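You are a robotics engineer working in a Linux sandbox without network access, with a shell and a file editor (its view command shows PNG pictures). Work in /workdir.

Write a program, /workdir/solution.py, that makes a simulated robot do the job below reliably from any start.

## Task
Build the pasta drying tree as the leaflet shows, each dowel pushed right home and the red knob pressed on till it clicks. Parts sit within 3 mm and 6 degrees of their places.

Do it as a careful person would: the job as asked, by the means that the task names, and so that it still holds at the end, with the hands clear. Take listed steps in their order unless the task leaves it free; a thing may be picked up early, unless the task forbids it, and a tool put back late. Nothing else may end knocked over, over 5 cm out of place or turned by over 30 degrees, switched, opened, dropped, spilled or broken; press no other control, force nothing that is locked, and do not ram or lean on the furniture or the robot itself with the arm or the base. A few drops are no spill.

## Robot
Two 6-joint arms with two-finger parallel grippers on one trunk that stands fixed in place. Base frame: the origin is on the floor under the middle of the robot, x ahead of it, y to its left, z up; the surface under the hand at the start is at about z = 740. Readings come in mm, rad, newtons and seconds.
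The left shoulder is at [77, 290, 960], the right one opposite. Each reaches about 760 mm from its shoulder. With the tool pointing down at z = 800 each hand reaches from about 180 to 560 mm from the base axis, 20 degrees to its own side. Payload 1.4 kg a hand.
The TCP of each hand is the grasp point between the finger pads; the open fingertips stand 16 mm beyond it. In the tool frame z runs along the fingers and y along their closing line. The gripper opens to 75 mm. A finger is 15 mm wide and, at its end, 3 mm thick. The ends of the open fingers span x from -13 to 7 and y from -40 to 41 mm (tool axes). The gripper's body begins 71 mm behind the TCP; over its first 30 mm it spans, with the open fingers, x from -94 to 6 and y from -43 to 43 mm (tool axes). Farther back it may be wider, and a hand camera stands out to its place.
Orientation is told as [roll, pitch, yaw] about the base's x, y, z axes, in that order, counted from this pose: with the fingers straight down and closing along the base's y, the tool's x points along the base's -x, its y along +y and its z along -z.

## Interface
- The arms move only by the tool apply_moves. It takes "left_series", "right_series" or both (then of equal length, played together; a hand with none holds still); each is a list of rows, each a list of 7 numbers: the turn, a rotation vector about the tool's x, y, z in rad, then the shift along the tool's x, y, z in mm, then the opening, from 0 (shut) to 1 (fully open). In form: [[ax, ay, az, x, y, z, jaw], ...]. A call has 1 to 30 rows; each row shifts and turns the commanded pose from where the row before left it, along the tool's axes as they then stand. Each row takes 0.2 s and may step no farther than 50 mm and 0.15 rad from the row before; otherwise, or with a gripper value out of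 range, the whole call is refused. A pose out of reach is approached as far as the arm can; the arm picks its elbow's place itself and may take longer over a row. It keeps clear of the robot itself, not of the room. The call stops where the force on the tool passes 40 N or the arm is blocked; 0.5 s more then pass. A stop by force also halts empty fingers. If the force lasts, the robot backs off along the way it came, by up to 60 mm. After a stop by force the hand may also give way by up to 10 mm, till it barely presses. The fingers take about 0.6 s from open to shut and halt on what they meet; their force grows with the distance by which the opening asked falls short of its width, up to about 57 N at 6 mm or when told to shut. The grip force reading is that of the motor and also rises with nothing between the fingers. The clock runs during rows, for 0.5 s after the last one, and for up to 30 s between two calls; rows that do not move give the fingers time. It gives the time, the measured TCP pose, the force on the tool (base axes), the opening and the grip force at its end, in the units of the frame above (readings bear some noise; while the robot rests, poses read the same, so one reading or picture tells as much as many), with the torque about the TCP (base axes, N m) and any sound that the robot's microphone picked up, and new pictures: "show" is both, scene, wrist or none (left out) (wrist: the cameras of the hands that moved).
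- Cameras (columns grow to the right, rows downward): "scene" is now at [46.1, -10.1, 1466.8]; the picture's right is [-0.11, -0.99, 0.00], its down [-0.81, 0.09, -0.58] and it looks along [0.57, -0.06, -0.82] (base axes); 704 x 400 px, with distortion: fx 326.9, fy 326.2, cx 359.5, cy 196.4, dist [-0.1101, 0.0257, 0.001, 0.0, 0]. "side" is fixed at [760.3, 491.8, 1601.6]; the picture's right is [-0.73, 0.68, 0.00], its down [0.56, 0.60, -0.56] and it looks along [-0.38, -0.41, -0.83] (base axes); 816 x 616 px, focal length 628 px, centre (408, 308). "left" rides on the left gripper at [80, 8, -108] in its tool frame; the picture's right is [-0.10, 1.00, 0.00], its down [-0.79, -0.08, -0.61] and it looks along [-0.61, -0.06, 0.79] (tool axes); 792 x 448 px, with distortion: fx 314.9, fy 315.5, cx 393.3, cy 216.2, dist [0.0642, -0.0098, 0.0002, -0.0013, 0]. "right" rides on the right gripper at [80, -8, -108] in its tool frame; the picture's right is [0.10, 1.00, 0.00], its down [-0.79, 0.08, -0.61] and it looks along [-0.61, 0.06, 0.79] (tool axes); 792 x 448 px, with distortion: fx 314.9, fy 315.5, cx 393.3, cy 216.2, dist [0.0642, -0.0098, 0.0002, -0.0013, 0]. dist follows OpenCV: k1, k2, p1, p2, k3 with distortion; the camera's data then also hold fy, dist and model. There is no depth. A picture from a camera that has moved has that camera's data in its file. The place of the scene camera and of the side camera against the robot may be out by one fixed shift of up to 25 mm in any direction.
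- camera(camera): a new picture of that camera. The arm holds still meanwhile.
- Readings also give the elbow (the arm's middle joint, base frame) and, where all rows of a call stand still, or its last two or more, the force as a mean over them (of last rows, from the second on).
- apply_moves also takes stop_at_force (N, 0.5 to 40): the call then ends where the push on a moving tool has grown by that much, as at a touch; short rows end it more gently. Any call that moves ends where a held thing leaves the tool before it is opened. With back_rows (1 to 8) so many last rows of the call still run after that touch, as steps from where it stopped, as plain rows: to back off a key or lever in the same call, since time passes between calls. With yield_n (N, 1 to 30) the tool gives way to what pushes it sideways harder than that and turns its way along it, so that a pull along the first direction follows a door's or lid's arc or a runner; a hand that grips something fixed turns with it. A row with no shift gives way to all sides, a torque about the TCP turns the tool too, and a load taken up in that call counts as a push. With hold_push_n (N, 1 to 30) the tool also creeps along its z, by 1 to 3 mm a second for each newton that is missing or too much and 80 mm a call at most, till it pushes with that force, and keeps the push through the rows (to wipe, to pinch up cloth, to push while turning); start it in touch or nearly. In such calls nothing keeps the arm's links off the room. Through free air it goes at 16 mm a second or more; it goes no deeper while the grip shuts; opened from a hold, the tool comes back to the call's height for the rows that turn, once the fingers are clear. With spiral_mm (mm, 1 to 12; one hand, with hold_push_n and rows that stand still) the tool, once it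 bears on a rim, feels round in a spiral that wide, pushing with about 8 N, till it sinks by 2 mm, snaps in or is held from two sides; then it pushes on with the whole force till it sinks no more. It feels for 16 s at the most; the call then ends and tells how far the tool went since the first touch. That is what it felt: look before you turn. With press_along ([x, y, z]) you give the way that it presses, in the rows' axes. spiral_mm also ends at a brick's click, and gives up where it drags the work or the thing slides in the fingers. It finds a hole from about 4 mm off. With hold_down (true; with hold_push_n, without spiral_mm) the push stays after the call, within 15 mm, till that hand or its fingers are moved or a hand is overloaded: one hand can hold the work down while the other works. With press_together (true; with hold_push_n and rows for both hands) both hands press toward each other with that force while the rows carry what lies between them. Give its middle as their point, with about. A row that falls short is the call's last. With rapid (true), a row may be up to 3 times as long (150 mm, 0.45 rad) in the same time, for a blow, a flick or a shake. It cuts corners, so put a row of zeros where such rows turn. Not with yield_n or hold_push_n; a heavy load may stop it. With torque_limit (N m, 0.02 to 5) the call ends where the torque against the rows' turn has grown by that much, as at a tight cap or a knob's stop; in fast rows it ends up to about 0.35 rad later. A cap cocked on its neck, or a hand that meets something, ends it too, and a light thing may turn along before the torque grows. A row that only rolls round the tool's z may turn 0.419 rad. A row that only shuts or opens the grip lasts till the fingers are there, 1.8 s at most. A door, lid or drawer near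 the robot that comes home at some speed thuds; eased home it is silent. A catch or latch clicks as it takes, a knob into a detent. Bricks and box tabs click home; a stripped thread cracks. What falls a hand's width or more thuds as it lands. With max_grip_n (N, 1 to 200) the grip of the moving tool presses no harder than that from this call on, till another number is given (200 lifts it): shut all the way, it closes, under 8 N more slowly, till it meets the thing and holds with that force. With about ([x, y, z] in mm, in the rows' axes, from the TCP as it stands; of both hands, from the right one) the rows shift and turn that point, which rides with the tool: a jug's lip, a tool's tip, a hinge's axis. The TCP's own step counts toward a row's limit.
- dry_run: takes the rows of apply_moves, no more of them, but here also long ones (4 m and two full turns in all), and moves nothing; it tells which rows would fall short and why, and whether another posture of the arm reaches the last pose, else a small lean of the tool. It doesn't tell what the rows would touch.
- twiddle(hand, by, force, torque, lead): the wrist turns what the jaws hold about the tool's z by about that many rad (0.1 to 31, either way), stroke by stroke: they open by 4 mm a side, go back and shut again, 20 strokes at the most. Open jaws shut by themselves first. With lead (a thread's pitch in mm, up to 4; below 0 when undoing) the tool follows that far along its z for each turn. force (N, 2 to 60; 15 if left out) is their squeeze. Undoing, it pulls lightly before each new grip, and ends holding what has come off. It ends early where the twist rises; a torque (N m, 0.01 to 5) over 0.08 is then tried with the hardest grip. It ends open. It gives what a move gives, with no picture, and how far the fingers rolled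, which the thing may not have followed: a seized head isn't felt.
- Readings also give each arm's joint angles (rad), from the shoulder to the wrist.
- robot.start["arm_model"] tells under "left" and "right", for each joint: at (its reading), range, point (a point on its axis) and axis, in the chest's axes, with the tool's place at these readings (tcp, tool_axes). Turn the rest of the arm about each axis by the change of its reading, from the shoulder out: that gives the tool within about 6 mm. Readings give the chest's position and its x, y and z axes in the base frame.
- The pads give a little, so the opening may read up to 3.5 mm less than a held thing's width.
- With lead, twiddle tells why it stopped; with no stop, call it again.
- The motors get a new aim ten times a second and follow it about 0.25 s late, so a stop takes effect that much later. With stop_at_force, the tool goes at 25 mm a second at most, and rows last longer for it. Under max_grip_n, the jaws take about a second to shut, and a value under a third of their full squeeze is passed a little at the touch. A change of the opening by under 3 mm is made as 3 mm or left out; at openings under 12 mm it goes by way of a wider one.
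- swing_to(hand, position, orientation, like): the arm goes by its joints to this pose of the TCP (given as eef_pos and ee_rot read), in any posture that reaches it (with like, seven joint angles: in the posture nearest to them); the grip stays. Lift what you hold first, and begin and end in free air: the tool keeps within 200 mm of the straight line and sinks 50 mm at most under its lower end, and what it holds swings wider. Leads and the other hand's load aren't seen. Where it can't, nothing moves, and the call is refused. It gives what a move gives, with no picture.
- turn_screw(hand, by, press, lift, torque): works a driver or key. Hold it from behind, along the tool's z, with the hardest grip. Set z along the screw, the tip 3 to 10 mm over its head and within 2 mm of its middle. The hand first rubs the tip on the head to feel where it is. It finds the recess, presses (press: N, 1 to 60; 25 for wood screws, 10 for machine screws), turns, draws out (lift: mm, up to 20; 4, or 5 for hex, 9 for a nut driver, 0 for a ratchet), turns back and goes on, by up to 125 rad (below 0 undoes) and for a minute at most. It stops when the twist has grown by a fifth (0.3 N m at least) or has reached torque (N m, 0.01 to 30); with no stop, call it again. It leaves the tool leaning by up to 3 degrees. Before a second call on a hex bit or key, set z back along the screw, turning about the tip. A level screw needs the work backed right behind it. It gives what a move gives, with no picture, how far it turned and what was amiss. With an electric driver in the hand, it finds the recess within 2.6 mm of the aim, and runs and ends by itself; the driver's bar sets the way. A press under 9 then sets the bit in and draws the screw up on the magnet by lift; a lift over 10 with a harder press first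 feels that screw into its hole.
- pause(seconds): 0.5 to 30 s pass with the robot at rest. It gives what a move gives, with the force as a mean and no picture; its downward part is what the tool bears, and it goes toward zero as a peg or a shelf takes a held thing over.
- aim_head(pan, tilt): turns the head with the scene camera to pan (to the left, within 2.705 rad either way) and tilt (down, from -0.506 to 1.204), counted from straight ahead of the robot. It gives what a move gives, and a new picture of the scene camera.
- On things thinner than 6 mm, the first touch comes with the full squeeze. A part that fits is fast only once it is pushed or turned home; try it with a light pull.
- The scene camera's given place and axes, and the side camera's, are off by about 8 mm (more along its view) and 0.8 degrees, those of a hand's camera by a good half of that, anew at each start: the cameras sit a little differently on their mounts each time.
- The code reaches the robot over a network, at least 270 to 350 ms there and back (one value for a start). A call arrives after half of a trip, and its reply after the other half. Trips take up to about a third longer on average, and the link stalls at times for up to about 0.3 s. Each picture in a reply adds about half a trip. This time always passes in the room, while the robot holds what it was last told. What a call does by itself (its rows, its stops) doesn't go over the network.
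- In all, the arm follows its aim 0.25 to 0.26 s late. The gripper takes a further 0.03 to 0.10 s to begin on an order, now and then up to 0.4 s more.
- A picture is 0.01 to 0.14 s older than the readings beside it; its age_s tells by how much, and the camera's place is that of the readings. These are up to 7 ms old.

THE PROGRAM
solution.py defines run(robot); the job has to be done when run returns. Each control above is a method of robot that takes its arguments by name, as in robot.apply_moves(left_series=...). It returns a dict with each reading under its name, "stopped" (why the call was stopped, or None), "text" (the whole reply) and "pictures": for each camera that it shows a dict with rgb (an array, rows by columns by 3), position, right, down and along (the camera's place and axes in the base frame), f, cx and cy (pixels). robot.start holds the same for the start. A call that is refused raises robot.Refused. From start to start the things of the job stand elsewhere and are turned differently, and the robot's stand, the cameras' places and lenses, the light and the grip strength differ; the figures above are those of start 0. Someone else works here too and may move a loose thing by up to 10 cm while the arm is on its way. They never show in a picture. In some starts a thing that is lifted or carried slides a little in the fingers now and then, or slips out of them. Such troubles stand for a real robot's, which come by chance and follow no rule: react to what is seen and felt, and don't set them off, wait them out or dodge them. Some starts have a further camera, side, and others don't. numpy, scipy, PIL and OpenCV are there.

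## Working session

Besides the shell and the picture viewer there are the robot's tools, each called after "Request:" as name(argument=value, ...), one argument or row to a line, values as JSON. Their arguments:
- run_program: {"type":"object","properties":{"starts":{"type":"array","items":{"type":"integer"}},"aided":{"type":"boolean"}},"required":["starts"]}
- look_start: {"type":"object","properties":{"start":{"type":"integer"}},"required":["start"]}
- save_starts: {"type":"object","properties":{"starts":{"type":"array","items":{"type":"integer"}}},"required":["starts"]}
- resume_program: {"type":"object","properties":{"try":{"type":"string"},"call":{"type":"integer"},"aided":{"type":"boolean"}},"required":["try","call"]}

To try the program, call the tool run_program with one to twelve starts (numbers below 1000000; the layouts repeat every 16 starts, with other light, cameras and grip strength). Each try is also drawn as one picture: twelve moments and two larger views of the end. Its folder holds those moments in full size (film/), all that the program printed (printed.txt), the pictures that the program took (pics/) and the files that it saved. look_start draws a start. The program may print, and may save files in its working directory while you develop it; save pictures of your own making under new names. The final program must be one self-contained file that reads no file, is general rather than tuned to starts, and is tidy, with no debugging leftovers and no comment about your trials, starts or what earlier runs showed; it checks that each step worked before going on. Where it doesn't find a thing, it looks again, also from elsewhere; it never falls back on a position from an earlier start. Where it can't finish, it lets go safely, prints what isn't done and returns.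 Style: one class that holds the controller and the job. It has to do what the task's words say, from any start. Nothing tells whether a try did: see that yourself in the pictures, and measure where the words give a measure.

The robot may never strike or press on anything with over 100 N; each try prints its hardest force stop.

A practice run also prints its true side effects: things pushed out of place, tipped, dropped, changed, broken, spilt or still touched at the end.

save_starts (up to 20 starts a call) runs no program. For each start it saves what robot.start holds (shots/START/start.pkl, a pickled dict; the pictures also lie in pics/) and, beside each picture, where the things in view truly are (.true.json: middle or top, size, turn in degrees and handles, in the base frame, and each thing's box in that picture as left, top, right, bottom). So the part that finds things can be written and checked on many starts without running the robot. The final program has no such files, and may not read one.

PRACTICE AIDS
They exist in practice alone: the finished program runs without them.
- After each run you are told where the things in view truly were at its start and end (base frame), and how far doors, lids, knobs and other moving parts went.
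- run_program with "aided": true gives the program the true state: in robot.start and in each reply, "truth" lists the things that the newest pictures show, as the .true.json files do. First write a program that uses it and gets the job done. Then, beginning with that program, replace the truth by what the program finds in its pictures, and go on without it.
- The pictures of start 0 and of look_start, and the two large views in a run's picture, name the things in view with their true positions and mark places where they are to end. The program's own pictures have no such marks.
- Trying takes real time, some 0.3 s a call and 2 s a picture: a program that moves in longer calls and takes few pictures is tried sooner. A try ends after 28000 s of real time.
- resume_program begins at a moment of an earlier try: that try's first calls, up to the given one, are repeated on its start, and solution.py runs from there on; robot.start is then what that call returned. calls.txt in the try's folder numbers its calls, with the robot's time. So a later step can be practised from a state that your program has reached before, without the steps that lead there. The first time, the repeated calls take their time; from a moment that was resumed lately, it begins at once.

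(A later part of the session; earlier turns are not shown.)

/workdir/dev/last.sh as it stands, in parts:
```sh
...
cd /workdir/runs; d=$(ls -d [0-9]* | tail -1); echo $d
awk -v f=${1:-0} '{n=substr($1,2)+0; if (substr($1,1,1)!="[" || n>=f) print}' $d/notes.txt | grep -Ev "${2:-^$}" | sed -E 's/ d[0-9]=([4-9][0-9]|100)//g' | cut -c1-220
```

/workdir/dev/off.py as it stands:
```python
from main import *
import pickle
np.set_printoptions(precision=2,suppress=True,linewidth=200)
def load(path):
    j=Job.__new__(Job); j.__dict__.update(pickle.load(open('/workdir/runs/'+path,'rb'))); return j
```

Request:
run_program(
  starts=[1,3,4,5,6,7,8,9,10,11,13,14],
  aided=true,
)

```text
start 1: the program ran to its end; ended at 1520 s after 788 calls; force stops 0; side effects: dt head is still touched; dt arm7 is still touched; picture: runs/033_start1/film.png
truly, at the start (base frame, mm): pegged foot bar middle [466.0, 67.0, 768.0], turned -33.0 degrees; cross bar middle [467.0, -266.0, 755.0], turned -76.0 degrees; plain post middle [271.0, -322.0, 800.0], turned 74.0 degrees; drilled post middle [354.0, -466.0, 828.0], turned 68.0 degrees; dowel middle [291.0, 371.0, 761.0], turned -91.0 degrees; dowel middle [331.0, 371.0, 761.0], turned -91.0 degrees; dowel middle [371.0, 370.0, 761.0], turned -91.0 degrees; dowel middle [411.0, 370.0, 761.0], turned -91.0 degrees; dowel middle [451.0, 369.0, 761.0], turned -91.0 degrees; dowel middle [491.0, 369.0, 761.0], turned -91.0 degrees; dowel middle [531.0, 368.0, 761.0], turned -91.0 degrees; dowel middle [571.0, 368.0, 761.0], turned -91.0 degrees; top knob middle [452.0, -373.0, 758.0], turned 156.0 degrees; dowel rest middle [431.0, 370.0, 751.0], turned -91.0 degrees
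truly, at the end (base frame, mm): pegged foot bar middle [392.0, -48.0, 768.0], turned 62.0 degrees; cross bar middle [392.0, -48.0, 755.0], turned 62.0 degrees; plain post middle [391.0, -48.0, 831.0], turned -119.0 degrees; drilled post middle [390.0, -46.0, 954.0], turned -119.0 degrees; dowel middle [316.0, -6.0, 906.0], turned 152.0 degrees; dowel middle [309.0, -69.0, 922.0], turned -164.0 degrees; dowel middle [346.0, -118.0, 938.0], turned -121.0 degrees; dowel middle [413.0, -126.0, 955.0], turned -74.0 degrees; dowel middle [463.0, -86.0, 970.0], turned -28.0 degrees; dowel middle [470.0, -21.0, 984.0], turned 17.0 degrees; dowel middle [429.0, 29.0, 999.0], turned 61.0 degrees; dowel middle [365.0, 36.0, 1013.0], turned 106.0 degrees; top knob middle [452.0, -373.0, 758.0], turned 156.0 degrees; dowel rest middle [430.0, 369.0, 751.0], turned -91.0 degrees
Trouble with dowel 1: stopped in row 5 (left hand): the held thing left the tool; the commanded pose is now the measured one
Trouble with dowel 7: the dowel is not home
Trouble with dowel 7: the dowel is not where it was
Trouble with dowel 8: stopped in row 5 (left hand): the arm was blocked; the commanded pose is now the measured one
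Trouble with dowel 8: stopped in row 22 (left hand): the arm was blocked; the commanded pose is now the measured one

start 3: the program ran to its end; ended at 923 s after 477 calls; force stops 0; side effects: dt head is still touched; dt rest is still touched; dt arm1 is still touched; picture: runs/033_start3/film.png
truly, at the start (base frame, mm): pegged foot bar middle [566.0, -100.0, 768.0], turned 171.0 degrees; cross bar middle [499.0, -200.0, 755.0], turned -93.0 degrees; plain post middle [534.0, -441.0, 800.0], turned 28.0 degrees; drilled post middle [440.0, -300.0, 828.0], turned -176.0 degrees; dowel middle [398.0, 262.0, 761.0], turned -118.0 degrees; dowel middle [434.0, 243.0, 761.0], turned -118.0 degrees; dowel middle [469.0, 224.0, 761.0], turned -118.0 degrees; dowel middle [504.0, 206.0, 761.0], turned -118.0 degrees; dowel middle [540.0, 187.0, 761.0], turned -118.0 degrees; dowel middle [575.0, 168.0, 761.0], turned -118.0 degrees; dowel middle [610.0, 149.0, 761.0], turned -118.0 degrees; dowel middle [645.0, 130.0, 761.0], turned -118.0 degrees; top knob middle [343.0, -54.0, 758.0], turned -114.0 degrees; dowel rest middle [522.0, 196.0, 751.0], turned -118.0 degrees
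truly, at the end (base frame, mm): pegged foot bar middle [421.0, -54.0, 768.0], turned 106.0 degrees; cross bar middle [421.0, -54.0, 755.0], turned -74.0 degrees; plain post middle [422.0, -55.0, 831.0], turned -75.0 degrees; drilled post middle [423.0, -56.0, 954.0], turned 105.0 degrees; dowel middle [504.0, -32.0, 907.0], turned 16.0 degrees; dowel middle [468.0, 16.0, 924.0], turned 58.0 degrees; dowel middle [489.0, 226.0, 761.0], turned -117.0 degrees; dowel middle [522.0, 203.0, 761.0], turned -117.0 degrees; dowel middle [557.0, 185.0, 761.0], turned -117.0 degrees; dowel middle [594.0, 167.0, 761.0], turned -117.0 degrees; dowel middle [628.0, 149.0, 761.0], turned -117.0 degrees; dowel middle [664.0, 131.0, 761.0], turned -116.0 degrees; top knob middle [393.0, -413.0, 758.0], turned 172.0 degrees; dowel rest middle [539.0, 195.0, 751.0], turned -117.0 degrees; leaflet middle [819.0, 259.0, 873.0], turned -90.0 degrees
Trouble with dowel 3: stopped in row 2 (left hand): the arm was blocked (forearm on something outside); the commanded pose is now the measured one
Trouble with dowel 3: the fingers missed the dowel
Trouble with dowel 3: stopped in row 2 (left hand): the arm was blocked (forearm on something outside); the commanded pose is now the measured one
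Trouble with dowel 3: stopped in row 5 (left hand): the arm was blocked (forearm on something outside); the commanded pose is now the measured one
Trouble with dowel 3: stopped in row 2 (left hand): the arm was blocked (forearm on something outside); the commanded pose is now the measured one

start 4: the program ran to its end; ended at 332 s after 131 calls; force stops 0; side effects: none; picture: runs/033_start4/film.png
truly, at the start (base frame, mm): pegged foot bar middle [643.0, -41.0, 768.0], turned 90.0 degrees; cross bar middle [238.0, 52.0, 755.0], turned -178.0 degrees; plain post middle [414.0, -80.0, 800.0], turned 30.0 degrees; drilled post middle [319.0, -350.0, 828.0], turned -95.0 degrees; dowel middle [216.0, 374.0, 761.0], turned -96.0 degrees; dowel middle [256.0, 370.0, 761.0], turned -96.0 degrees; dowel middle [295.0, 366.0, 761.0], turned -96.0 degrees; dowel middle [335.0, 362.0, 761.0], turned -96.0 degrees; dowel middle [375.0, 358.0, 761.0], turned -96.0 degrees; dowel middle [415.0, 354.0, 761.0], turned -96.0 degrees; dowel middle [455.0, 350.0, 761.0], turned -96.0 degrees; dowel middle [494.0, 346.0, 761.0], turned -96.0 degrees; top knob middle [301.0, -256.0, 758.0], turned -10.0 degrees; dowel rest middle [355.0, 360.0, 751.0], turned -96.0 degrees
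truly, at the end (base frame, mm): pegged foot bar middle [423.0, -56.0, 768.0], turned 130.0 degrees; cross bar middle [238.0, 52.0, 755.0], turned -178.0 degrees; plain post middle [434.0, -284.0, 800.0], turned 0.0 degrees; drilled post middle [319.0, -350.0, 828.0], turned -95.0 degrees; dowel middle [216.0, 374.0, 761.0], turned -96.0 degrees; dowel middle [256.0, 370.0, 761.0], turned -96.0 degrees; dowel middle [295.0, 366.0, 761.0], turned -96.0 degrees; dowel middle [335.0, 362.0, 761.0], turned -96.0 degrees; dowel middle [375.0, 358.0, 761.0], turned -96.0 degrees; dowel middle [415.0, 354.0, 761.0], turned -96.0 degrees; dowel middle [455.0, 350.0, 761.0], turned -96.0 degrees; dowel middle [494.0, 346.0, 761.0], turned -96.0 degrees; top knob middle [379.0, -469.0, 758.0], turned -86.0 degrees; dowel rest middle [355.0, 360.0, 751.0], turned -96.0 degrees
Trouble with the cross bar: no hand reaches the cross bar
Trouble with the cross bar: no hand reaches the cross bar
Trouble with the cross bar: no hand reaches the cross bar
Trouble with the cross bar: no hand reaches the cross bar
Trouble with the cross bar: no hand reaches the cross bar

start 5: the program ran to its end; ended at 1327 s after 769 calls; force stops 0; side effects: none; picture: runs/033_start5/film.png
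truly, at the start (base frame, mm): pegged foot bar middle [428.0, -106.0, 768.0], turned -83.0 degrees; cross bar middle [473.0, -514.0, 755.0], turned -83.0 degrees; plain post middle [284.0, -148.0, 800.0], turned 38.0 degrees; drilled post middle [519.0, -66.0, 828.0], turned -115.0 degrees; dowel middle [252.0, 282.0, 761.0], turned -90.0 degrees; dowel middle [292.0, 282.0, 761.0], turned -90.0 degrees; dowel middle [332.0, 282.0, 761.0], turned -90.0 degrees; dowel middle [372.0, 283.0, 761.0], turned -90.0 degrees; dowel middle [412.0, 283.0, 761.0], turned -90.0 degrees; dowel middle [452.0, 283.0, 761.0], turned -90.0 degrees; dowel middle [492.0, 284.0, 761.0], turned -90.0 degrees; dowel middle [532.0, 284.0, 761.0], turned -90.0 degrees; top knob middle [230.0, -371.0, 758.0], turned -88.0 degrees; dowel rest middle [392.0, 283.0, 751.0], turned -90.0 degrees; leaflet middle [703.0, 183.0, 873.0], turned -101.0 degrees
truly, at the end (base frame, mm): pegged foot bar middle [400.0, -55.0, 768.0], turned 63.0 degrees; cross bar middle [400.0, -55.0, 755.0], turned 63.0 degrees; plain post middle [400.0, -55.0, 830.0], turned 62.0 degrees; drilled post middle [400.0, -55.0, 953.0], turned -119.0 degrees; dowel middle [327.0, -14.0, 908.0], turned -29.0 degrees; dowel middle [319.0, -78.0, 922.0], turned 16.0 degrees; dowel middle [359.0, -128.0, 938.0], turned 61.0 degrees; dowel middle [423.0, -136.0, 953.0], turned 106.0 degrees; dowel middle [473.0, -96.0, 968.0], turned 151.0 degrees; dowel middle [480.0, -32.0, 984.0], turned -164.0 degrees; dowel middle [440.0, 19.0, 999.0], turned -119.0 degrees; dowel middle [377.0, 26.0, 1014.0], turned -74.0 degrees; top knob middle [400.0, -55.0, 1049.0], turned 99.0 degrees; dowel rest middle [390.0, 283.0, 751.0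], turned -89.0 degrees
Trouble with the knob: the knob is not home
Trouble with the knob: there is no grip on the knob
Trouble with the knob: there is no grip on the knob
Trouble with the knob: there is no grip on the knob
Trouble with the knob: there is no grip on the knob

start 6: the program ran to its end; ended at 1485 s after 769 calls; force stops 0; side effects: none; picture: runs/033_start6/film.png
truly, at the start (base frame, mm): pegged foot bar middle [488.0, -121.0, 768.0], turned 106.0 degrees; cross bar middle [440.0, -501.0, 755.0], turned -94.0 degrees; plain post middle [641.0, -268.0, 800.0], turned 68.0 degrees; drilled post middle [457.0, -355.0, 828.0], turned -178.0 degrees; dowel middle [386.0, 144.0, 761.0], turned -75.0 degrees; dowel middle [424.0, 154.0, 761.0], turned -75.0 degrees; dowel middle [463.0, 164.0, 761.0], turned -75.0 degrees; dowel middle [502.0, 174.0, 761.0], turned -75.0 degrees; dowel middle [540.0, 185.0, 761.0], turned -75.0 degrees; dowel middle [579.0, 195.0, 761.0], turned -75.0 degrees; dowel middle [618.0, 205.0, 761.0], turned -75.0 degrees; dowel middle [657.0, 215.0, 761.0], turned -75.0 degrees; top knob middle [374.0, -306.0, 758.0], turned -54.0 degrees; dowel rest middle [521.0, 180.0, 751.0], turned -75.0 degrees
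truly, at the end (base frame, mm): pegged foot bar middle [434.0, -105.0, 768.0], turned -119.0 degrees; cross bar middle [434.0, -105.0, 755.0], turned 61.0 degrees; plain post middle [434.0, -105.0, 830.0], turned -120.0 degrees; drilled post middle [434.0, -105.0, 953.0], turned -121.0 degrees; dowel middle [361.0, -63.0, 907.0], turned -30.0 degrees; dowel middle [352.0, -123.0, 922.0], turned 12.0 degrees; dowel middle [391.0, -177.0, 938.0], turned 59.0 degrees; dowel middle [456.0, -186.0, 953.0], turned 105.0 degrees; dowel middle [507.0, -146.0, 967.0], turned 151.0 degrees; dowel middle [516.0, -83.0, 982.0], turned -165.0 degrees; dowel middle [476.0, -32.0, 997.0], turned -120.0 degrees; dowel middle [414.0, -23.0, 1012.0], turned -76.0 degrees; top knob middle [434.0, -105.0, 1049.0], turned -44.0 degrees
Trouble with dowel 1: the fingers missed the dowel

start 7: the program ran to its end; ended at 1388 s after 742 calls; force stops 0; side effects: none; picture: runs/033_start7/film.png
truly, at the start (base frame, mm): pegged foot bar middle [445.0, 172.0, 768.0], turned -161.0 degrees; cross bar middle [511.0, -222.0, 755.0], turned -117.0 degrees; plain post middle [289.0, 24.0, 800.0], turned -126.0 degrees; drilled post middle [236.0, -247.0, 828.0], turned -137.0 degrees; dowel middle [233.0, 371.0, 761.0], turned -94.0 degrees; dowel middle [272.0, 368.0, 761.0], turned -94.0 degrees; dowel middle [312.0, 366.0, 761.0], turned -94.0 degrees; dowel middle [352.0, 363.0, 761.0], turned -94.0 degrees; dowel middle [392.0, 360.0, 761.0], turned -94.0 degrees; dowel middle [432.0, 358.0, 761.0], turned -94.0 degrees; dowel middle [472.0, 355.0, 761.0], turned -94.0 degrees; dowel middle [512.0, 353.0, 761.0], turned -94.0 degrees; top knob middle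 [360.0, -371.0, 758.0], turned 38.0 degrees; dowel rest middle [372.0, 362.0, 751.0], turned -94.0 degrees
truly, at the end (base frame, mm): pegged foot bar middle [388.0, -49.0, 768.0], turned -117.0 degrees; cross bar middle [388.0, -49.0, 755.0], turned 63.0 degrees; plain post middle [388.0, -49.0, 830.0], turned -118.0 degrees; drilled post middle [389.0, -49.0, 953.0], turned -119.0 degrees; dowel middle [315.0, -8.0, 907.0], turned 151.0 degrees; dowel middle [308.0, -72.0, 923.0], turned -164.0 degrees; dowel middle [348.0, -122.0, 938.0], turned -119.0 degrees; dowel middle [412.0, -129.0, 953.0], turned -74.0 degrees; dowel middle [462.0, -89.0, 968.0], turned -29.0 degrees; dowel middle [469.0, -25.0, 983.0], turned 16.0 degrees; dowel middle [429.0, 25.0, 998.0], turned 61.0 degrees; dowel middle [366.0, 32.0, 1014.0], turned 106.0 degrees; top knob middle [389.0, -49.0, 1049.0], turned 99.0 degrees; dowel rest middle [373.0, 362.0, 751.0], turned -94.0 degrees

start 8: the program ran to its end; ended at 1503 s after 785 calls; force stops 0; side effects: none; picture: runs/033_start8/film.png
truly, at the start (base frame, mm): pegged foot bar middle [345.0, 106.0, 768.0], turned -87.0 degrees; cross bar middle [452.0, -124.0, 755.0], turned -95.0 degrees; plain post middle [239.0, 40.0, 800.0], turned 87.0 degrees; drilled post middle [442.0, -274.0, 828.0], turned -148.0 degrees; dowel middle [254.0, 418.0, 761.0], turned -90.0 degrees; dowel middle [294.0, 418.0, 761.0], turned -90.0 degrees; dowel middle [334.0, 418.0, 761.0], turned -90.0 degrees; dowel middle [374.0, 418.0, 761.0], turned -90.0 degrees; dowel middle [414.0, 419.0, 761.0], turned -90.0 degrees; dowel middle [454.0, 419.0, 761.0], turned -90.0 degrees; dowel middle [494.0, 419.0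, 761.0], turned -90.0 degrees; dowel middle [534.0, 420.0, 761.0], turned -90.0 degrees; top knob middle [222.0, -304.0, 758.0], turned -100.0 degrees; dowel rest middle [394.0, 419.0, 751.0], turned -90.0 degrees
truly, at the end (base frame, mm): pegged foot bar middle [406.0, -41.0, 768.0], turned -116.0 degrees; cross bar middle [406.0, -41.0, 755.0], turned 64.0 degrees; plain post middle [406.0, -41.0, 830.0], turned 63.0 degrees; drilled post middle [406.0, -42.0, 953.0], turned -117.0 degrees; dowel middle [331.0, -3.0, 907.0], turned 153.0 degrees; dowel middle [327.0, -70.0, 922.0], turned -160.0 degrees; dowel middle [370.0, -118.0, 937.0], turned -115.0 degrees; dowel middle [433.0, -121.0, 952.0], turned -72.0 degrees; dowel middle [481.0, -79.0, 967.0], turned -27.0 degrees; dowel middle [486.0, -15.0, 983.0], turned 19.0 degrees; dowel middle [443.0, 34.0, 997.0], turned 63.0 degrees; dowel middle [379.0, 38.0, 1013.0], turned 109.0 degrees; top knob middle [406.0, -42.0, 1049.0], turned 171.0 degrees; dowel rest middle [395.0, 419.0, 751.0], turned -89.0 degrees
Trouble with the knob: the knob is not home

start 9: the program ran to its end; ended at 2092 s after 1074 calls; force stops 0; side effects: none; picture: runs/033_start9/film.png
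truly, at the start (base frame, mm): pegged foot bar middle [490.0, 253.0, 768.0], turned 176.0 degrees; cross bar middle [713.0, 8.0, 755.0], turned -1.0 degrees; plain post middle [473.0, -77.0, 800.0], turned 16.0 degrees; drilled post middle [556.0, 20.0, 828.0], turned 64.0 degrees; dowel middle [376.0, 413.0, 761.0], turned -93.0 degrees; dowel middle [416.0, 411.0, 761.0], turned -93.0 degrees; dowel middle [456.0, 409.0, 761.0], turned -93.0 degrees; dowel middle [496.0, 407.0, 761.0], turned -93.0 degrees; dowel middle [536.0, 405.0, 761.0], turned -93.0 degrees; dowel middle [576.0, 404.0, 761.0], turned -93.0 degrees; dowel middle [616.0, 402.0, 761.0], turned -93.0 degrees; dowel middle [656.0, 400.0, 761.0], turned -93.0 degrees; top knob middle [353.0, 1.0, 758.0], turned -107.0 degrees; dowel rest middle [516.0, 406.0, 751.0], turned -93.0 degrees
truly, at the end (base frame, mm): pegged foot bar middle [417.0, -34.0, 768.0], turned -118.0 degrees; cross bar middle [417.0, -34.0, 755.0], turned 63.0 degrees; plain post middle [418.0, -34.0, 830.0], turned 61.0 degrees; drilled post middle [418.0, -34.0, 953.0], turned -120.0 degrees; dowel middle [344.0, 6.0, 907.0], turned 152.0 degrees; dowel middle [337.0, -58.0, 922.0], turned -164.0 degrees; dowel middle [377.0, -108.0, 937.0], turned -119.0 degrees; dowel middle [441.0, -115.0, 952.0], turned -74.0 degrees; dowel middle [491.0, -75.0, 967.0], turned -29.0 degrees; dowel middle [499.0, -11.0, 982.0], turned 16.0 degrees; dowel middle [460.0, 39.0, 997.0], turned 60.0 degrees; dowel middle [395.0, 47.0, 1012.0], turned 105.0 degrees; top knob middle [418.0, -34.0, 1049.0], turned -140.0 degrees; dowel rest middle [519.0, 406.0, 751.0], turned -93.0 degrees; ribbed roller middle [337.0, -835.0, 766.0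], turned -90.0 degrees
Trouble with dowel 5: the dowel is not home
Trouble with dowel 7: the dowel is not home
Trouble with dowel 7: the dowel is not home

start 10: the program ran to its end; ended at 1567 s after 833 calls; force stops 0; side effects: none; picture: runs/033_start10/film.png
truly, at the start (base frame, mm): pegged foot bar middle [610.0, 108.0, 768.0], turned -162.0 degrees; cross bar middle [456.0, -114.0, 755.0], turned -153.0 degrees; plain post middle [400.0, 165.0, 800.0], turned -64.0 degrees; drilled post middle [269.0, -208.0, 828.0], turned -80.0 degrees; dowel middle [325.0, 392.0, 761.0], turned -103.0 degrees; dowel middle [364.0, 382.0, 761.0], turned -103.0 degrees; dowel middle [403.0, 373.0, 761.0], turned -103.0 degrees; dowel middle [442.0, 364.0, 761.0], turned -103.0 degrees; dowel middle [481.0, 355.0, 761.0], turned -103.0 degrees; dowel middle [520.0, 345.0, 761.0], turned -103.0 degrees; dowel middle [559.0, 336.0, 761.0], turned -103.0 degrees; dowel middle [597.0, 327.0, 761.0], turned -103.0 degrees; top knob middle [364.0, -323.0, 758.0], turned -161.0 degrees; dowel rest middle [461.0, 359.0, 751.0], turned -103.0 degrees
truly, at the end (base frame, mm): pegged foot bar middle [398.0, -39.0, 768.0], turned 61.0 degrees; cross bar middle [398.0, -39.0, 755.0], turned 62.0 degrees; plain post middle [398.0, -39.0, 830.0], turned -120.0 degrees; drilled post middle [398.0, -39.0, 953.0], turned -121.0 degrees; dowel middle [325.0, 4.0, 907.0], turned 150.0 degrees; dowel middle [316.0, -61.0, 922.0], turned -165.0 degrees; dowel middle [356.0, -112.0, 937.0], turned -120.0 degrees; dowel middle [420.0, -120.0, 952.0], turned -75.0 degrees; dowel middle [471.0, -80.0, 967.0], turned -29.0 degrees; dowel middle [479.0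, -18.0, 983.0], turned 14.0 degrees; dowel middle [441.0, 33.0, 998.0], turned 59.0 degrees; dowel middle [377.0, 43.0, 1013.0], turned 104.0 degrees; top knob middle [398.0, -39.0, 1049.0], turned -93.0 degrees; dowel rest middle [461.0, 359.0, 751.0], turned -104.0 degrees; ribbed roller middle [287.0, -785.0, 766.0], turned -90.0 degrees; smooth roller middle [352.0, -785.0, 766.0], turned -90.0 degrees

start 11: the program ran to its end; ended at 1464 s after 809 calls; force stops 0; side effects: none; picture: runs/033_start11/film.png
truly, at the start (base frame, mm): pegged foot bar middle [585.0, -194.0, 768.0], turned -6.0 degrees; cross bar middle [304.0, -257.0, 755.0], turned -171.0 degrees; plain post middle [407.0, -93.0, 800.0], turned 93.0 degrees; drilled post middle [565.0, -70.0, 828.0], turned -4.0 degrees; dowel middle [335.0, 422.0, 761.0], turned -110.0 degrees; dowel middle [372.0, 409.0, 761.0], turned -110.0 degrees; dowel middle [410.0, 395.0, 761.0], turned -110.0 degrees; dowel middle [447.0, 381.0, 761.0], turned -110.0 degrees; dowel middle [485.0, 368.0, 761.0], turned -110.0 degrees; dowel middle [523.0, 354.0, 761.0], turned -110.0 degrees; dowel middle [560.0, 340.0, 761.0], turned -110.0 degrees; dowel middle [598.0, 327.0, 761.0], turned -110.0 degrees; top knob middle [431.0, -295.0, 758.0], turned 6.0 degrees; dowel rest middle [466.0, 374.0, 751.0], turned -110.0 degrees
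truly, at the end (base frame, mm): pegged foot bar middle [406.0, -48.0, 768.0], turned -119.0 degrees; cross bar middle [406.0, -48.0, 755.0], turned 62.0 degrees; plain post middle [406.0, -48.0, 830.0], turned -120.0 degrees; drilled post middle [406.0, -48.0, 953.0], turned -121.0 degrees; dowel middle [334.0, -4.0, 907.0], turned 149.0 degrees; dowel middle [325.0, -70.0, 922.0], turned -164.0 degrees; dowel middle [365.0, -121.0, 937.0], turned -119.0 degrees; dowel middle [428.0, -129.0, 952.0], turned -75.0 degrees; dowel middle [480.0, -89.0, 967.0], turned -29.0 degrees; dowel middle [487.0, -25.0, 982.0], turned 16.0 degrees; dowel middle [448.0, 25.0, 998.0], turned 60.0 degrees; dowel middle [386.0, 34.0, 1013.0], turned 104.0 degrees; top knob middle [406.0, -48.0, 1049.0], turned 51.0 degrees; dowel rest middle [465.0, 375.0, 751.0], turned -110.0 degrees

start 13: the program ran to its end; ended at 1383 s after 759 calls; force stops 0; side effects: none; picture: runs/033_start13/film.png
truly, at the start (base frame, mm): pegged foot bar middle [446.0, 132.0, 768.0], turned -158.0 degrees; cross bar middle [232.0, 102.0, 755.0], turned -172.0 degrees; plain post middle [350.0, -288.0, 800.0], turned 79.0 degrees; drilled post middle [421.0, -121.0, 828.0], turned 178.0 degrees; dowel middle [239.0, 438.0, 761.0], turned -85.0 degrees; dowel middle [279.0, 442.0, 761.0], turned -85.0 degrees; dowel middle [319.0, 446.0, 761.0], turned -85.0 degrees; dowel middle [359.0, 449.0, 761.0], turned -85.0 degrees; dowel middle [398.0, 453.0, 761.0], turned -85.0 degrees; dowel middle [438.0, 457.0, 761.0], turned -85.0 degrees; dowel middle [478.0, 460.0, 761.0], turned -85.0 degrees; dowel middle [518.0, 464.0, 761.0], turned -85.0 degrees; top knob middle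 [279.0, -185.0, 758.0], turned -66.0 degrees; dowel rest middle [378.0, 451.0, 751.0], turned -85.0 degrees
truly, at the end (base frame, mm): pegged foot bar middle [393.0, -48.0, 768.0], turned -119.0 degrees; cross bar middle [393.0, -48.0, 755.0], turned -119.0 degrees; plain post middle [393.0, -48.0, 830.0], turned 59.0 degrees; drilled post middle [393.0, -48.0, 953.0], turned -122.0 degrees; dowel middle [321.0, -5.0, 907.0], turned 149.0 degrees; dowel middle [311.0, -69.0, 922.0], turned -165.0 degrees; dowel middle [350.0, -120.0, 937.0], turned -121.0 degrees; dowel middle [414.0, -129.0, 952.0], turned -76.0 degrees; dowel middle [465.0, -91.0, 967.0], turned -30.0 degrees; dowel middle [474.0, -27.0, 982.0], turned 15.0 degrees; dowel middle [436.0, 25.0, 997.0], turned 60.0 degrees; dowel middle [373.0, 34.0, 1013.0], turned 104.0 degrees; top knob middle [393.0, -48.0, 1049.0], turned -62.0 degrees; dowel rest middle [377.0, 451.0, 751.0], turned -85.0 degrees; ribbed roller middle [237.0, -835.0, 766.0], turned -90.0 degrees; smooth roller middle [302.0, -835.0, 766.0], turned -90.0 degrees

start 14: the program ran to its end; ended at 1486 s after 824 calls; force stops 0; side effects: none; picture: runs/033_start14/film.png
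truly, at the start (base frame, mm): pegged foot bar middle [416.0, -83.0, 768.0], turned -149.0 degrees; cross bar middle [695.0, -25.0, 755.0], turned 39.0 degrees; plain post middle [376.0, -235.0, 800.0], turned 158.0 degrees; drilled post middle [581.0, -225.0, 828.0], turned -35.0 degrees; dowel middle [363.0, 466.0, 761.0], turned -101.0 degrees; dowel middle [403.0, 458.0, 761.0], turned -101.0 degrees; dowel middle [442.0, 451.0, 761.0], turned -101.0 degrees; dowel middle [481.0, 443.0, 761.0], turned -101.0 degrees; dowel middle [520.0, 435.0, 761.0], turned -101.0 degrees; dowel middle [560.0, 427.0, 761.0], turned -101.0 degrees; dowel middle [599.0, 420.0, 761.0], turned -101.0 degrees; dowel middle [638.0, 412.0, 761.0], turned -101.0 degrees; top knob middle [441.0, -403.0, 758.0], turned -134.0 degrees; dowel rest middle [501.0, 439.0, 751.0], turned -101.0 degrees
truly, at the end (base frame, mm): pegged foot bar middle [414.0, -42.0, 768.0], turned 60.0 degrees; cross bar middle [414.0, -42.0, 755.0], turned -119.0 degrees; plain post middle [414.0, -42.0, 830.0], turned 60.0 degrees; drilled post middle [415.0, -42.0, 953.0], turned -121.0 degrees; dowel middle [343.0, 2.0, 907.0], turned 149.0 degrees; dowel middle [333.0, -63.0, 922.0], turned -165.0 degrees; dowel middle [373.0, -114.0, 937.0], turned -120.0 degrees; dowel middle [437.0, -123.0, 952.0], turned -75.0 degrees; dowel middle [488.0, -83.0, 967.0], turned -30.0 degrees; dowel middle [496.0, -20.0, 983.0], turned 15.0 degrees; dowel middle [458.0, 30.0, 998.0], turned 59.0 degrees; dowel middle [396.0, 41.0, 1012.0], turned 102.0 degrees; top knob middle [415.0, -42.0, 1049.0], turned -74.0 degrees; dowel rest middle [492.0, 442.0, 751.0], turned -102.0 degrees; ribbed roller middle [337.0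, -835.0, 766.0], turned -90.0 degrees
Trouble with the cross bar: the cross bar is not where it was
```

```bash
cd /workdir/runs; sort -k2 -n ../dev/mon.txt | tail -1; for s in 1 3 4 5 6 8 9 14; do echo == $s; grep -E "FAIL|TEXT|SLID|TOW" 033_start$s/notes.txt | cut -c1-230; done
```

```text
00:46:55 1781 MB 1.01
== 1
[204 372s] TEXT ['stopped in row 5 (left hand): the held thing left the tool; the commanded pose is now the measured one']
[204 372s] FAIL dowel 1 RuntimeError('stopped in row 5 (left hand): the held thing left the tool; the commanded pose is now the measured one') send:1101 < travel:1124 < mount:1579 < add_dowel:1654
[234 434s] SLID dowel 4 [-32.5   1.4   5. ] [-0.1 12.8 -0.2] 0.72
[254 468s] SLID dowel 4 [-6.   0.5  0.6] [ 0.3  2.7 -0.5] 0.40
[529 973s] SLID dowel 3 [-8.3 -3.9  1.4] [-1.2  3.2 -0.3] 0.94
[616 1134s] FAIL dowel 7 RuntimeError('the dowel is not home') mount:1592 < add_dowel:1654
[637 1188s] FAIL dowel 7 RuntimeError('the dowel is not where it was') confirm:1295 < take_hold:1349 < take_hold:1892 < mount:1574 < add_dowel:1654
[659 1243s] SLID dowel 2 [ 0.3  1.9 -4.5] [ 0.9 -0.1  0.8] 0.94
[718 1364s] TEXT ['stops so far: 1', 'stopped in row 5 (left hand): the arm was blocked; the commanded pose is now the measured one']
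[718 1364s] FAIL dowel 8 RuntimeError('stopped in row 5 (left hand): the arm was blocked; the commanded pose is now the measured one') send:1101 < lean:1162 < lean:1896 < press:1562 < mount:1587 < add_dowel:1654
[753 1442s] TEXT ['stops so far: 2', 'stopped in row 22 (left hand): the arm was blocked; the commanded pose is now the measured one']
[753 1442s] FAIL dowel 8 RuntimeError('stopped in row 22 (left hand): the arm was blocked; the commanded pose is now the measured one') send:1101 < lean:1162 < lean:1896 < press:1562 < mount:1587 < add_dowel:1654
[788 1520s] TEXT ['stops so far: 3', 'stopped in row 22 (left hand): the arm was blocked; the commanded pose is now the measured one']
[788 1520s] FAIL dowel 8 RuntimeError('stopped in row 22 (left hand): the arm was blocked; the commanded pose is now the measured one') send:1101 < lean:1162 < lean:1896 < press:1562 < mount:1587 < add_dowel:1654
== 3
[329 588s] TEXT ['the left forearm leant on something, up to 12 N', 'stops so far: 1', 'stopped in row 2 (left hand): the arm was blocked (forearm on something outside); the commanded pose is now the measured one']
[329 588s] FAIL dowel 3 RuntimeError('stopped in row 2 (left hand): the arm was blocked (forearm on something outside); the commanded pose is now the measured one') send:1101 < nudge:1142 < take_hold:1352 < take_hold:1892 < pick_u
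[359 654s] FAIL dowel 3 RuntimeError('the fingers missed the dowel') take_hold:1356 < take_hold:1892 < pick_up:1384 < fetch:1486 < mount:1577 < add_dowel:1654
[388 724s] TEXT ['the left forearm leant on something, up to 15 N', 'stops so far: 2', 'stopped in row 2 (left hand): the arm was blocked (forearm on something outside); the commanded pose is now the measured one']
[388 724s] FAIL dowel 3 RuntimeError('stopped in row 2 (left hand): the arm was blocked (forearm on something outside); the commanded pose is now the measured one') send:1101 < nudge:1142 < take_hold:1352 < take_hold:1892 < pick_u
[416 789s] TEXT ['the left forearm leant on something, up to 12 N', 'stops so far: 3', 'stopped in row 5 (left hand): the arm was blocked (forearm on something outside); the commanded pose is now the measured one']
[416 789s] FAIL dowel 3 RuntimeError('stopped in row 5 (left hand): the arm was blocked (forearm on something outside); the commanded pose is now the measured one') send:1101 < slide:1131 < nudge:1136 < take_hold:1352 < take_hold:
[444 851s] TEXT ['the left forearm leant on something, up to 14 N', 'stops so far: 4', 'stopped in row 2 (left hand): the arm was blocked (forearm on something outside); the commanded pose is now the measured one']
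[444 851s] FAIL dowel 3 RuntimeError('stopped in row 2 (left hand): the arm was blocked (forearm on something outside); the commanded pose is now the measured one') send:1101 < nudge:1142 < take_hold:1352 < take_hold:1892 < pick_u
[477 923s] FAIL dowel 3 RuntimeError('the fingers missed the dowel') take_hold:1356 < take_hold:1892 < pick_up:1384 < fetch:1486 < mount:1577 < add_dowel:1654
== 4
[50 99s] SLID knob [-3.7 -1.   4.4] [-0.3  1.  -0.1] 1.00
[54 108s] SLID knob [-0.4  0.2 -1.2] [-0.6  7.8  0.7] 1.00
[58 115s] SLID knob [-3.  -0.   0.5] [ 0.2  4.9 -0. ] 1.00
[90 177s] TOW cross
[90 177s] FAIL the cross bar RuntimeError('no hand reaches the cross bar') tow:1468 < tow:1855 < put_aside:1440 < fetch:1488 < mount:1577 < add_part:1708
[99 210s] TOW cross
[99 210s] FAIL the cross bar RuntimeError('no hand reaches the cross bar') tow:1468 < tow:1855 < put_aside:1440 < fetch:1488 < mount:1577 < add_part:1708
[107 240s] TOW cross
[107 240s] FAIL the cross bar RuntimeError('no hand reaches the cross bar') tow:1468 < tow:1855 < put_aside:1440 < fetch:1488 < mount:1577 < add_part:1708
[115 270s] TOW cross
[115 270s] FAIL the cross bar RuntimeError('no hand reaches the cross bar') tow:1468 < tow:1855 < put_aside:1440 < fetch:1488 < mount:1577 < add_part:1708
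[123 301s] TOW cross
[123 301s] FAIL the cross bar RuntimeError('no hand reaches the cross bar') tow:1468 < tow:1855 < put_aside:1440 < fetch:1488 < mount:1577 < add_part:1708
[131 331s] TOW cross
[131 331s] FAIL the cross bar RuntimeError('no hand reaches the cross bar') tow:1468 < tow:1855 < put_aside:1440 < fetch:1488 < mount:1577 < add_part:1708
== 5
[733 1233s] TEXT ['heard: snap']
[741 1243s] FAIL the knob RuntimeError('the knob is not home') mount:1592 < add_part:1708
[749 1271s] FAIL the knob RuntimeError('there is no grip on the knob') mount:1573 < add_part:1708
[754 1285s] FAIL the knob RuntimeError('there is no grip on the knob') mount:1573 < add_part:1708
[759 1299s] FAIL the knob RuntimeError('there is no grip on the knob') mount:1573 < add_part:1708
[764 1312s] FAIL the knob RuntimeError('there is no grip on the knob') mount:1573 < add_part:1708
[769 1326s] FAIL the knob RuntimeError('there is no grip on the knob') mount:1573 < add_part:1708
== 6
[30 59s] SLID knob [ 5.8  0.6 -6.1] [ 1.  12.3  0.3] 0.95
[34 66s] SLID knob [-7.8  0.9  6. ] [  1.  -12.8   0.9] 0.93
[229 407s] FAIL dowel 1 RuntimeError('the fingers missed the dowel') take_hold:1356 < take_hold:1892 < pick_up:1384 < fetch:1486 < mount:1577 < add_dowel:1654
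[734 1398s] SLID knob [-2.   0.4 -1.5] [ 0.7 18.5  0.1] 0.94
[739 1413s] SLID knob [-1.7  0.4  3.6] [ -0.5 -15.6  -0. ] 0.36
[758 1457s] TEXT ['heard: snap']
[760 1457s] SLID knob [-1.4  0.2 -0.4] [-0.4  5.1  0.5] 0.99
== 8
[400 745s] SLID dowel 5 [5.  0.3 0. ] [ 0.1 -2.   0.6] 0.48
[713 1372s] TEXT ['heard: snap']
[721 1383s] FAIL the knob RuntimeError('the knob is not home') mount:1592 < add_part:1708
== 9
[81 173s] SLID knob [-0.2  0.1 -2.6] [ 0.  11.2  1.1] 1.00
[117 248s] TOW cross
[135 302s] TOW cross
[230 475s] SLID cross [-0.7 -7.2  0.2] [-0.2 -0.1  1.1] 0.49
[245 505s] SLID cross [1.2 5.1 2. ] [-0.5  0.5 -0.7] 0.79
[337 665s] SLID drilled [-0.6 -0.1 -7.5] [-0.2 -0.2 -0.2] 0.87
[342 680s] SLID drilled [-0.1  0.   8. ] [-0.1  0.  -0.2] 0.99
[695 1310s] FAIL dowel 5 RuntimeError('the dowel is not home') mount:1592 < add_dowel:1654
[854 1621s] SLID dowel 2 [11.3  2.2  0.5] [ 1.  -5.  -0.7] 0.55
[857 1629s] SLID dowel 2 [12.4 -1.4  1.5] [-0.6 -5.4 -0.6] 0.54
[860 1638s] SLID dowel 2 [12.  -0.8  1.5] [-0.4 -5.2  0.7] 0.53
[863 1646s] SLID dowel 2 [ 9.8 -0.2  3.6] [-0.2 -4.3  0.9] 0.46
[866 1654s] SLID dowel 2 [-3.1  0.5 14.5] [0.3 1.5 1.3] 0.92
[872 1670s] SLID dowel 2 [-2.2 -9.  -6.1] [-1.5 -1.6 -0.7] 0.70
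[872 1670s] FAIL dowel 7 RuntimeError('the dowel is not home') mount:1592 < add_dowel:1654
[908 1753s] FAIL dowel 7 RuntimeError('the dowel is not home') mount:1592 < add_dowel:1654
[938 1816s] SLID dowel 2 [0.4 4.6 6.8] [ 1.3  0.9 -1. ] 0.50
[991 1922s] SLID dowel 1 [ 5.6 -0.9  0.2] [-0.4 -2.4 -0. ] 0.89
[1001 1940s] SLID dowel 1 [-9.6  3.5  1.1] [1.6 4.1 0.5] 0.99
[1064 2065s] TEXT ['heard: snap']
== 14
[141 216s] FAIL the cross bar RuntimeError('the cross bar is not where it was') confirm:1295 < feel:1527 < feel:1901 < press:1558 < mount:1587 < add_part:1708
[804 1438s] SLID knob [ 0.6 -0.1  0.2] [-0.3 -5.3 -0.3] 0.93
[814 1461s] TEXT ['heard: snap']
```

```bash
cd /workdir/runs; sed -n '/^\[19[0-9] /,/^\[27[0-9] /p' 033_start1/notes.txt | sed -E 's/ d[0-9]=([4-9][0-9]|100)//g' | cut -c1-200; cat ../dev/replay.py
```

```text
[192 353s] gap 40.0
[193 353s] see r drilled=98 plain=100  0.4s
[193 353s] GRIP dowel 4 left p35@138 cost 5.0
[195 358s] see l d1=23 MISSED d1 0.5s
[197 360s] see l  0.3s
[201 367s] gap 8.6
[203 369s] see l  0.3s
[203 369s] refit dowel 4 1.00 merit 90 0.1s
[204 372s] TEXT ['stopped in row 5 (left hand): the held thing left the tool; the commanded pose is now the measured one']
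[204 372s] FAIL dowel 1 RuntimeError('stopped in row 5 (left hand): the held thing left the tool; the commanded pose is now the measured one') send:1101 < travel:1124 < mount:1579 < add_dowel:1654
[204 372s] CHECKPOINT failed
[210 380s] see r drilled=100 plain=100  0.4s
[213 392s] see s cross=98 drilled=93 foot=64 knob=94 plain=94  0.5s
[213 392s] see s  0.1s
[215 400s] see r cross=99 drilled=100 foot=100 plain=94  0.5s
[217 404s] see l cross=96 foot=100  0.6s
[217 404s] GRIP drilled right p68 [ 3.  3. 55.] cost 0.9
[220 411s] see r drilled=100 plain=100  0.5s
[222 414s] see r drilled=99 plain=100  0.4s
[225 419s] gap 40.0
[226 419s] see r drilled=100 plain=100  0.5s
[226 419s] GRIP dowel 4 left p40@128 cost 4.7
[228 424s] see l d1=33 MISSED d1 0.7s
[230 427s] see l  0.6s
[232 431s] gap 9.0
[234 434s] see l  0.3s
[234 434s] refit dowel 4 0.98 merit 36 24 30 24 46 73 86 58 1.2s
[234 434s] SLID dowel 4 [-32.5   1.4   5. ] [-0.1 12.8 -0.2] 0.72
[239 448s] see lr cross=100 drilled=98 foot=100 plain=94  0.6s
[239 448s] refit dowel 4 0.99 merit 94 0.2s
[239 448s] miss dowel 4 [-0.7  3.3 64.5] [-0.4  0.2 -1.3]
[242 452s] see lr cross=100 drilled=97 foot=100 plain=94  0.6s
[242 452s] refit dowel 4 1.00 merit 92 0.1s
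[242 452s] miss dowel 4 [1.4 0.5 1.3] [-0.   0.2  0.7]
[245 456s] see lr cross=100 drilled=98 foot=100 plain=99  1.0s
[245 456s] refit dowel 4 1.00 merit 94 0.1s
[245 456s] miss dowel 4 [-0.9  1.4  0.8] [ 0.3 -0.2  0.5]
[248 460s] see lr cross=100 drilled=99 foot=100 plain=91  0.6s
[248 460s] refit dowel 4 1.00 merit 93 0.1s
[248 460s] miss dowel 4 [ 0.1 -0.1 -0.8] [-0.1  0.   0.1]
[248 460s] miss dowel 4 [ 1.2 -0.1 35.2] [-0.1  0.   0.1]
[251 464s] see lr cross=100 drilled=99 foot=100 plain=89  0.7s
[251 464s] refit dowel 4 0.99 merit 93 0.2s
[251 464s] miss dowel 4 [ 0.3  0.2 24.1] [-0.1  0.1  0.6]
[251 464s] true r 109.4 tilt 148 post [396.0, -57.0, 954.0] 0
[252 468s] lean right 6 felt -4 err 0.08 left 6 felt -3 err 0.04
[254 468s] see lr cross=100 drilled=95 foot=100 plain=92  0.6s
[254 468s] refit dowel 4 1.00 merit 71 24 32 67 95 95 95 31 2.2s
[254 468s] SLID dowel 4 [-6.   0.5  0.6] [ 0.3  2.7 -0.5] 0.40
[254 468s] miss dowel 4 [-0.2 -1.1  3.7] [-1.9  1.2 -1. ]
[254 468s] true r 88.8 tilt 151 post [396.0, -56.0, 954.0] 0
[255 474s] lean right 6 felt -6 err 0.09 left 6 felt -9 err 0.09
[257 474s] see lr cross=100 drilled=98 foot=100 plain=96  0.6s
[257 474s] refit dowel 4 1.00 merit 94 0.1s
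[257 474s] miss dowel 4 [-0.  -0.6 -1.1] [-0.2 -0.2  1.1]
[257 474s] true r 84.2 tilt 149 post [396.0, -57.0, 954.0] 0
[258 478s] lean right 10 felt -9 err 0.13 left 10 felt -11 err 0.11
[263 484s] see lr cross=100 drilled=99 foot=100 plain=90  0.7s
[263 484s] miss dowel 4 [ 0.3 -0.3 -1.6] [ 0.3 -0.8  1.3]
[263 484s] DONE dowel 1 True 350s real 72s cpu 230MB
[263 484s] STEP dowel 2
[263 484s] CHECKPOINT dowel 2
[266 493s] see l  0.4s
[271 505s] see r drilled=93  0.3s
"""replay.py RUN CALL[_k] ... : redoes a look with the present code and draws it to /tmp/m.png"""
import sys,glob,time
from off import *
class Re(Job):
    def fit(s,sights):
        super().fit(sights)
        for x in sights:
            if len(x.picks): x.hits=(x.trust/(1+(x.errors/2)**4)).max(1)>0.25
    def support(s,name,sights):
        v=s.sup[name]=super().support(name,sights); s.first.setdefault(name,[Box(view=x.view,pixels=x.line.pixels,hits=x.hits) for x in sights]); s.final[name]=[Box(view=x.view,pixels=x.line.pixels,hits=x.hits) for x in sights]; return v
def unpack(v):
    v=Box(**v); v.image=cv2.imdecode(v.image,1).astype(np.float32)
    red,_,blue=np.moveaxis(np.log(v.image+15),-1,0); v.tone=red-blue+0.5*np.minimum(blue,4.3); return v
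def get(run,call):
    call=str(call); n,k=(call.split('_')+['1'])[:2]
    d=pickle.load(open(glob.glob(f'/workdir/runs/{run}*/see_{int(n):04d}_{k}.pkl')[0],'rb'))
    j=Re.__new__(Re); j.__dict__.update(d['state']); j.sup={}; j.drawn=[]; j.first={}; j.final={}
    return j,[unpack(v) for v in d['views']],d['names'],d['truth']
def draw(j,views,z=2):
    out=[]
    for view in views:
        im=cv2.resize(np.clip(view.image,0,255).astype(np.uint8),None,fx=z,fy=z,interpolation=cv2.INTER_CUBIC)
        for xs in j.final.values():
            for x in xs:
                if x.view is view:
                    for p,hit in zip(x.pixels,x.hits):
                        cv2.circle(im,tuple(int(v) for v in np.round(((p+0.5)*z-0.5)*16)),14,(0,255,0) if hit else (255,0,255),-1,cv2.LINE_AA,4)
        out.append(im if view.camera=='scene' else im[::-1,::-1])
    return out
def show(ims,cols=2,width=1740):
    w=width//cols; h=int(w*448/792); W=np.zeros((h*((len(ims)+cols-1)//cols),w*cols,3),np.uint8)
    for k,im in enumerate(ims): W[h*(k//cols):h*(k//cols+1),w*(k%cols):w*(k%cols+1)]=cv2.resize(np.ascontiguousarray(im),(w,h),interpolation=cv2.INTER_AREA)
    cv2.imwrite('/tmp/m.png',W[...,::-1])
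def misses(j):
    return ' | '.join(f"{n} {j.miss(n,(JOINS[n].base if n in JOINS else 'drilled'),j.seats[n])[:3].round(1)}" for n in j.seats if n in j.things())
if __name__=='__main__':
    ims=[]
    for call in sys.argv[2:]:
        j,views,names,truth=get(sys.argv[1],call); t=time.time()
        seen=j.see(views,names)
        print(call,f'{time.time()-t:.1f}s',' '.join(f'{n.replace("dowel ","d")}={100*v:.0f}' for n,v in sorted(j.sup.items())))
        ims+=draw(j,views)
    show(ims,2 if len(ims)>1 else 1,1740 if len(ims)>1 else 1400)
```

View /workdir/runs/033_start1/film.png

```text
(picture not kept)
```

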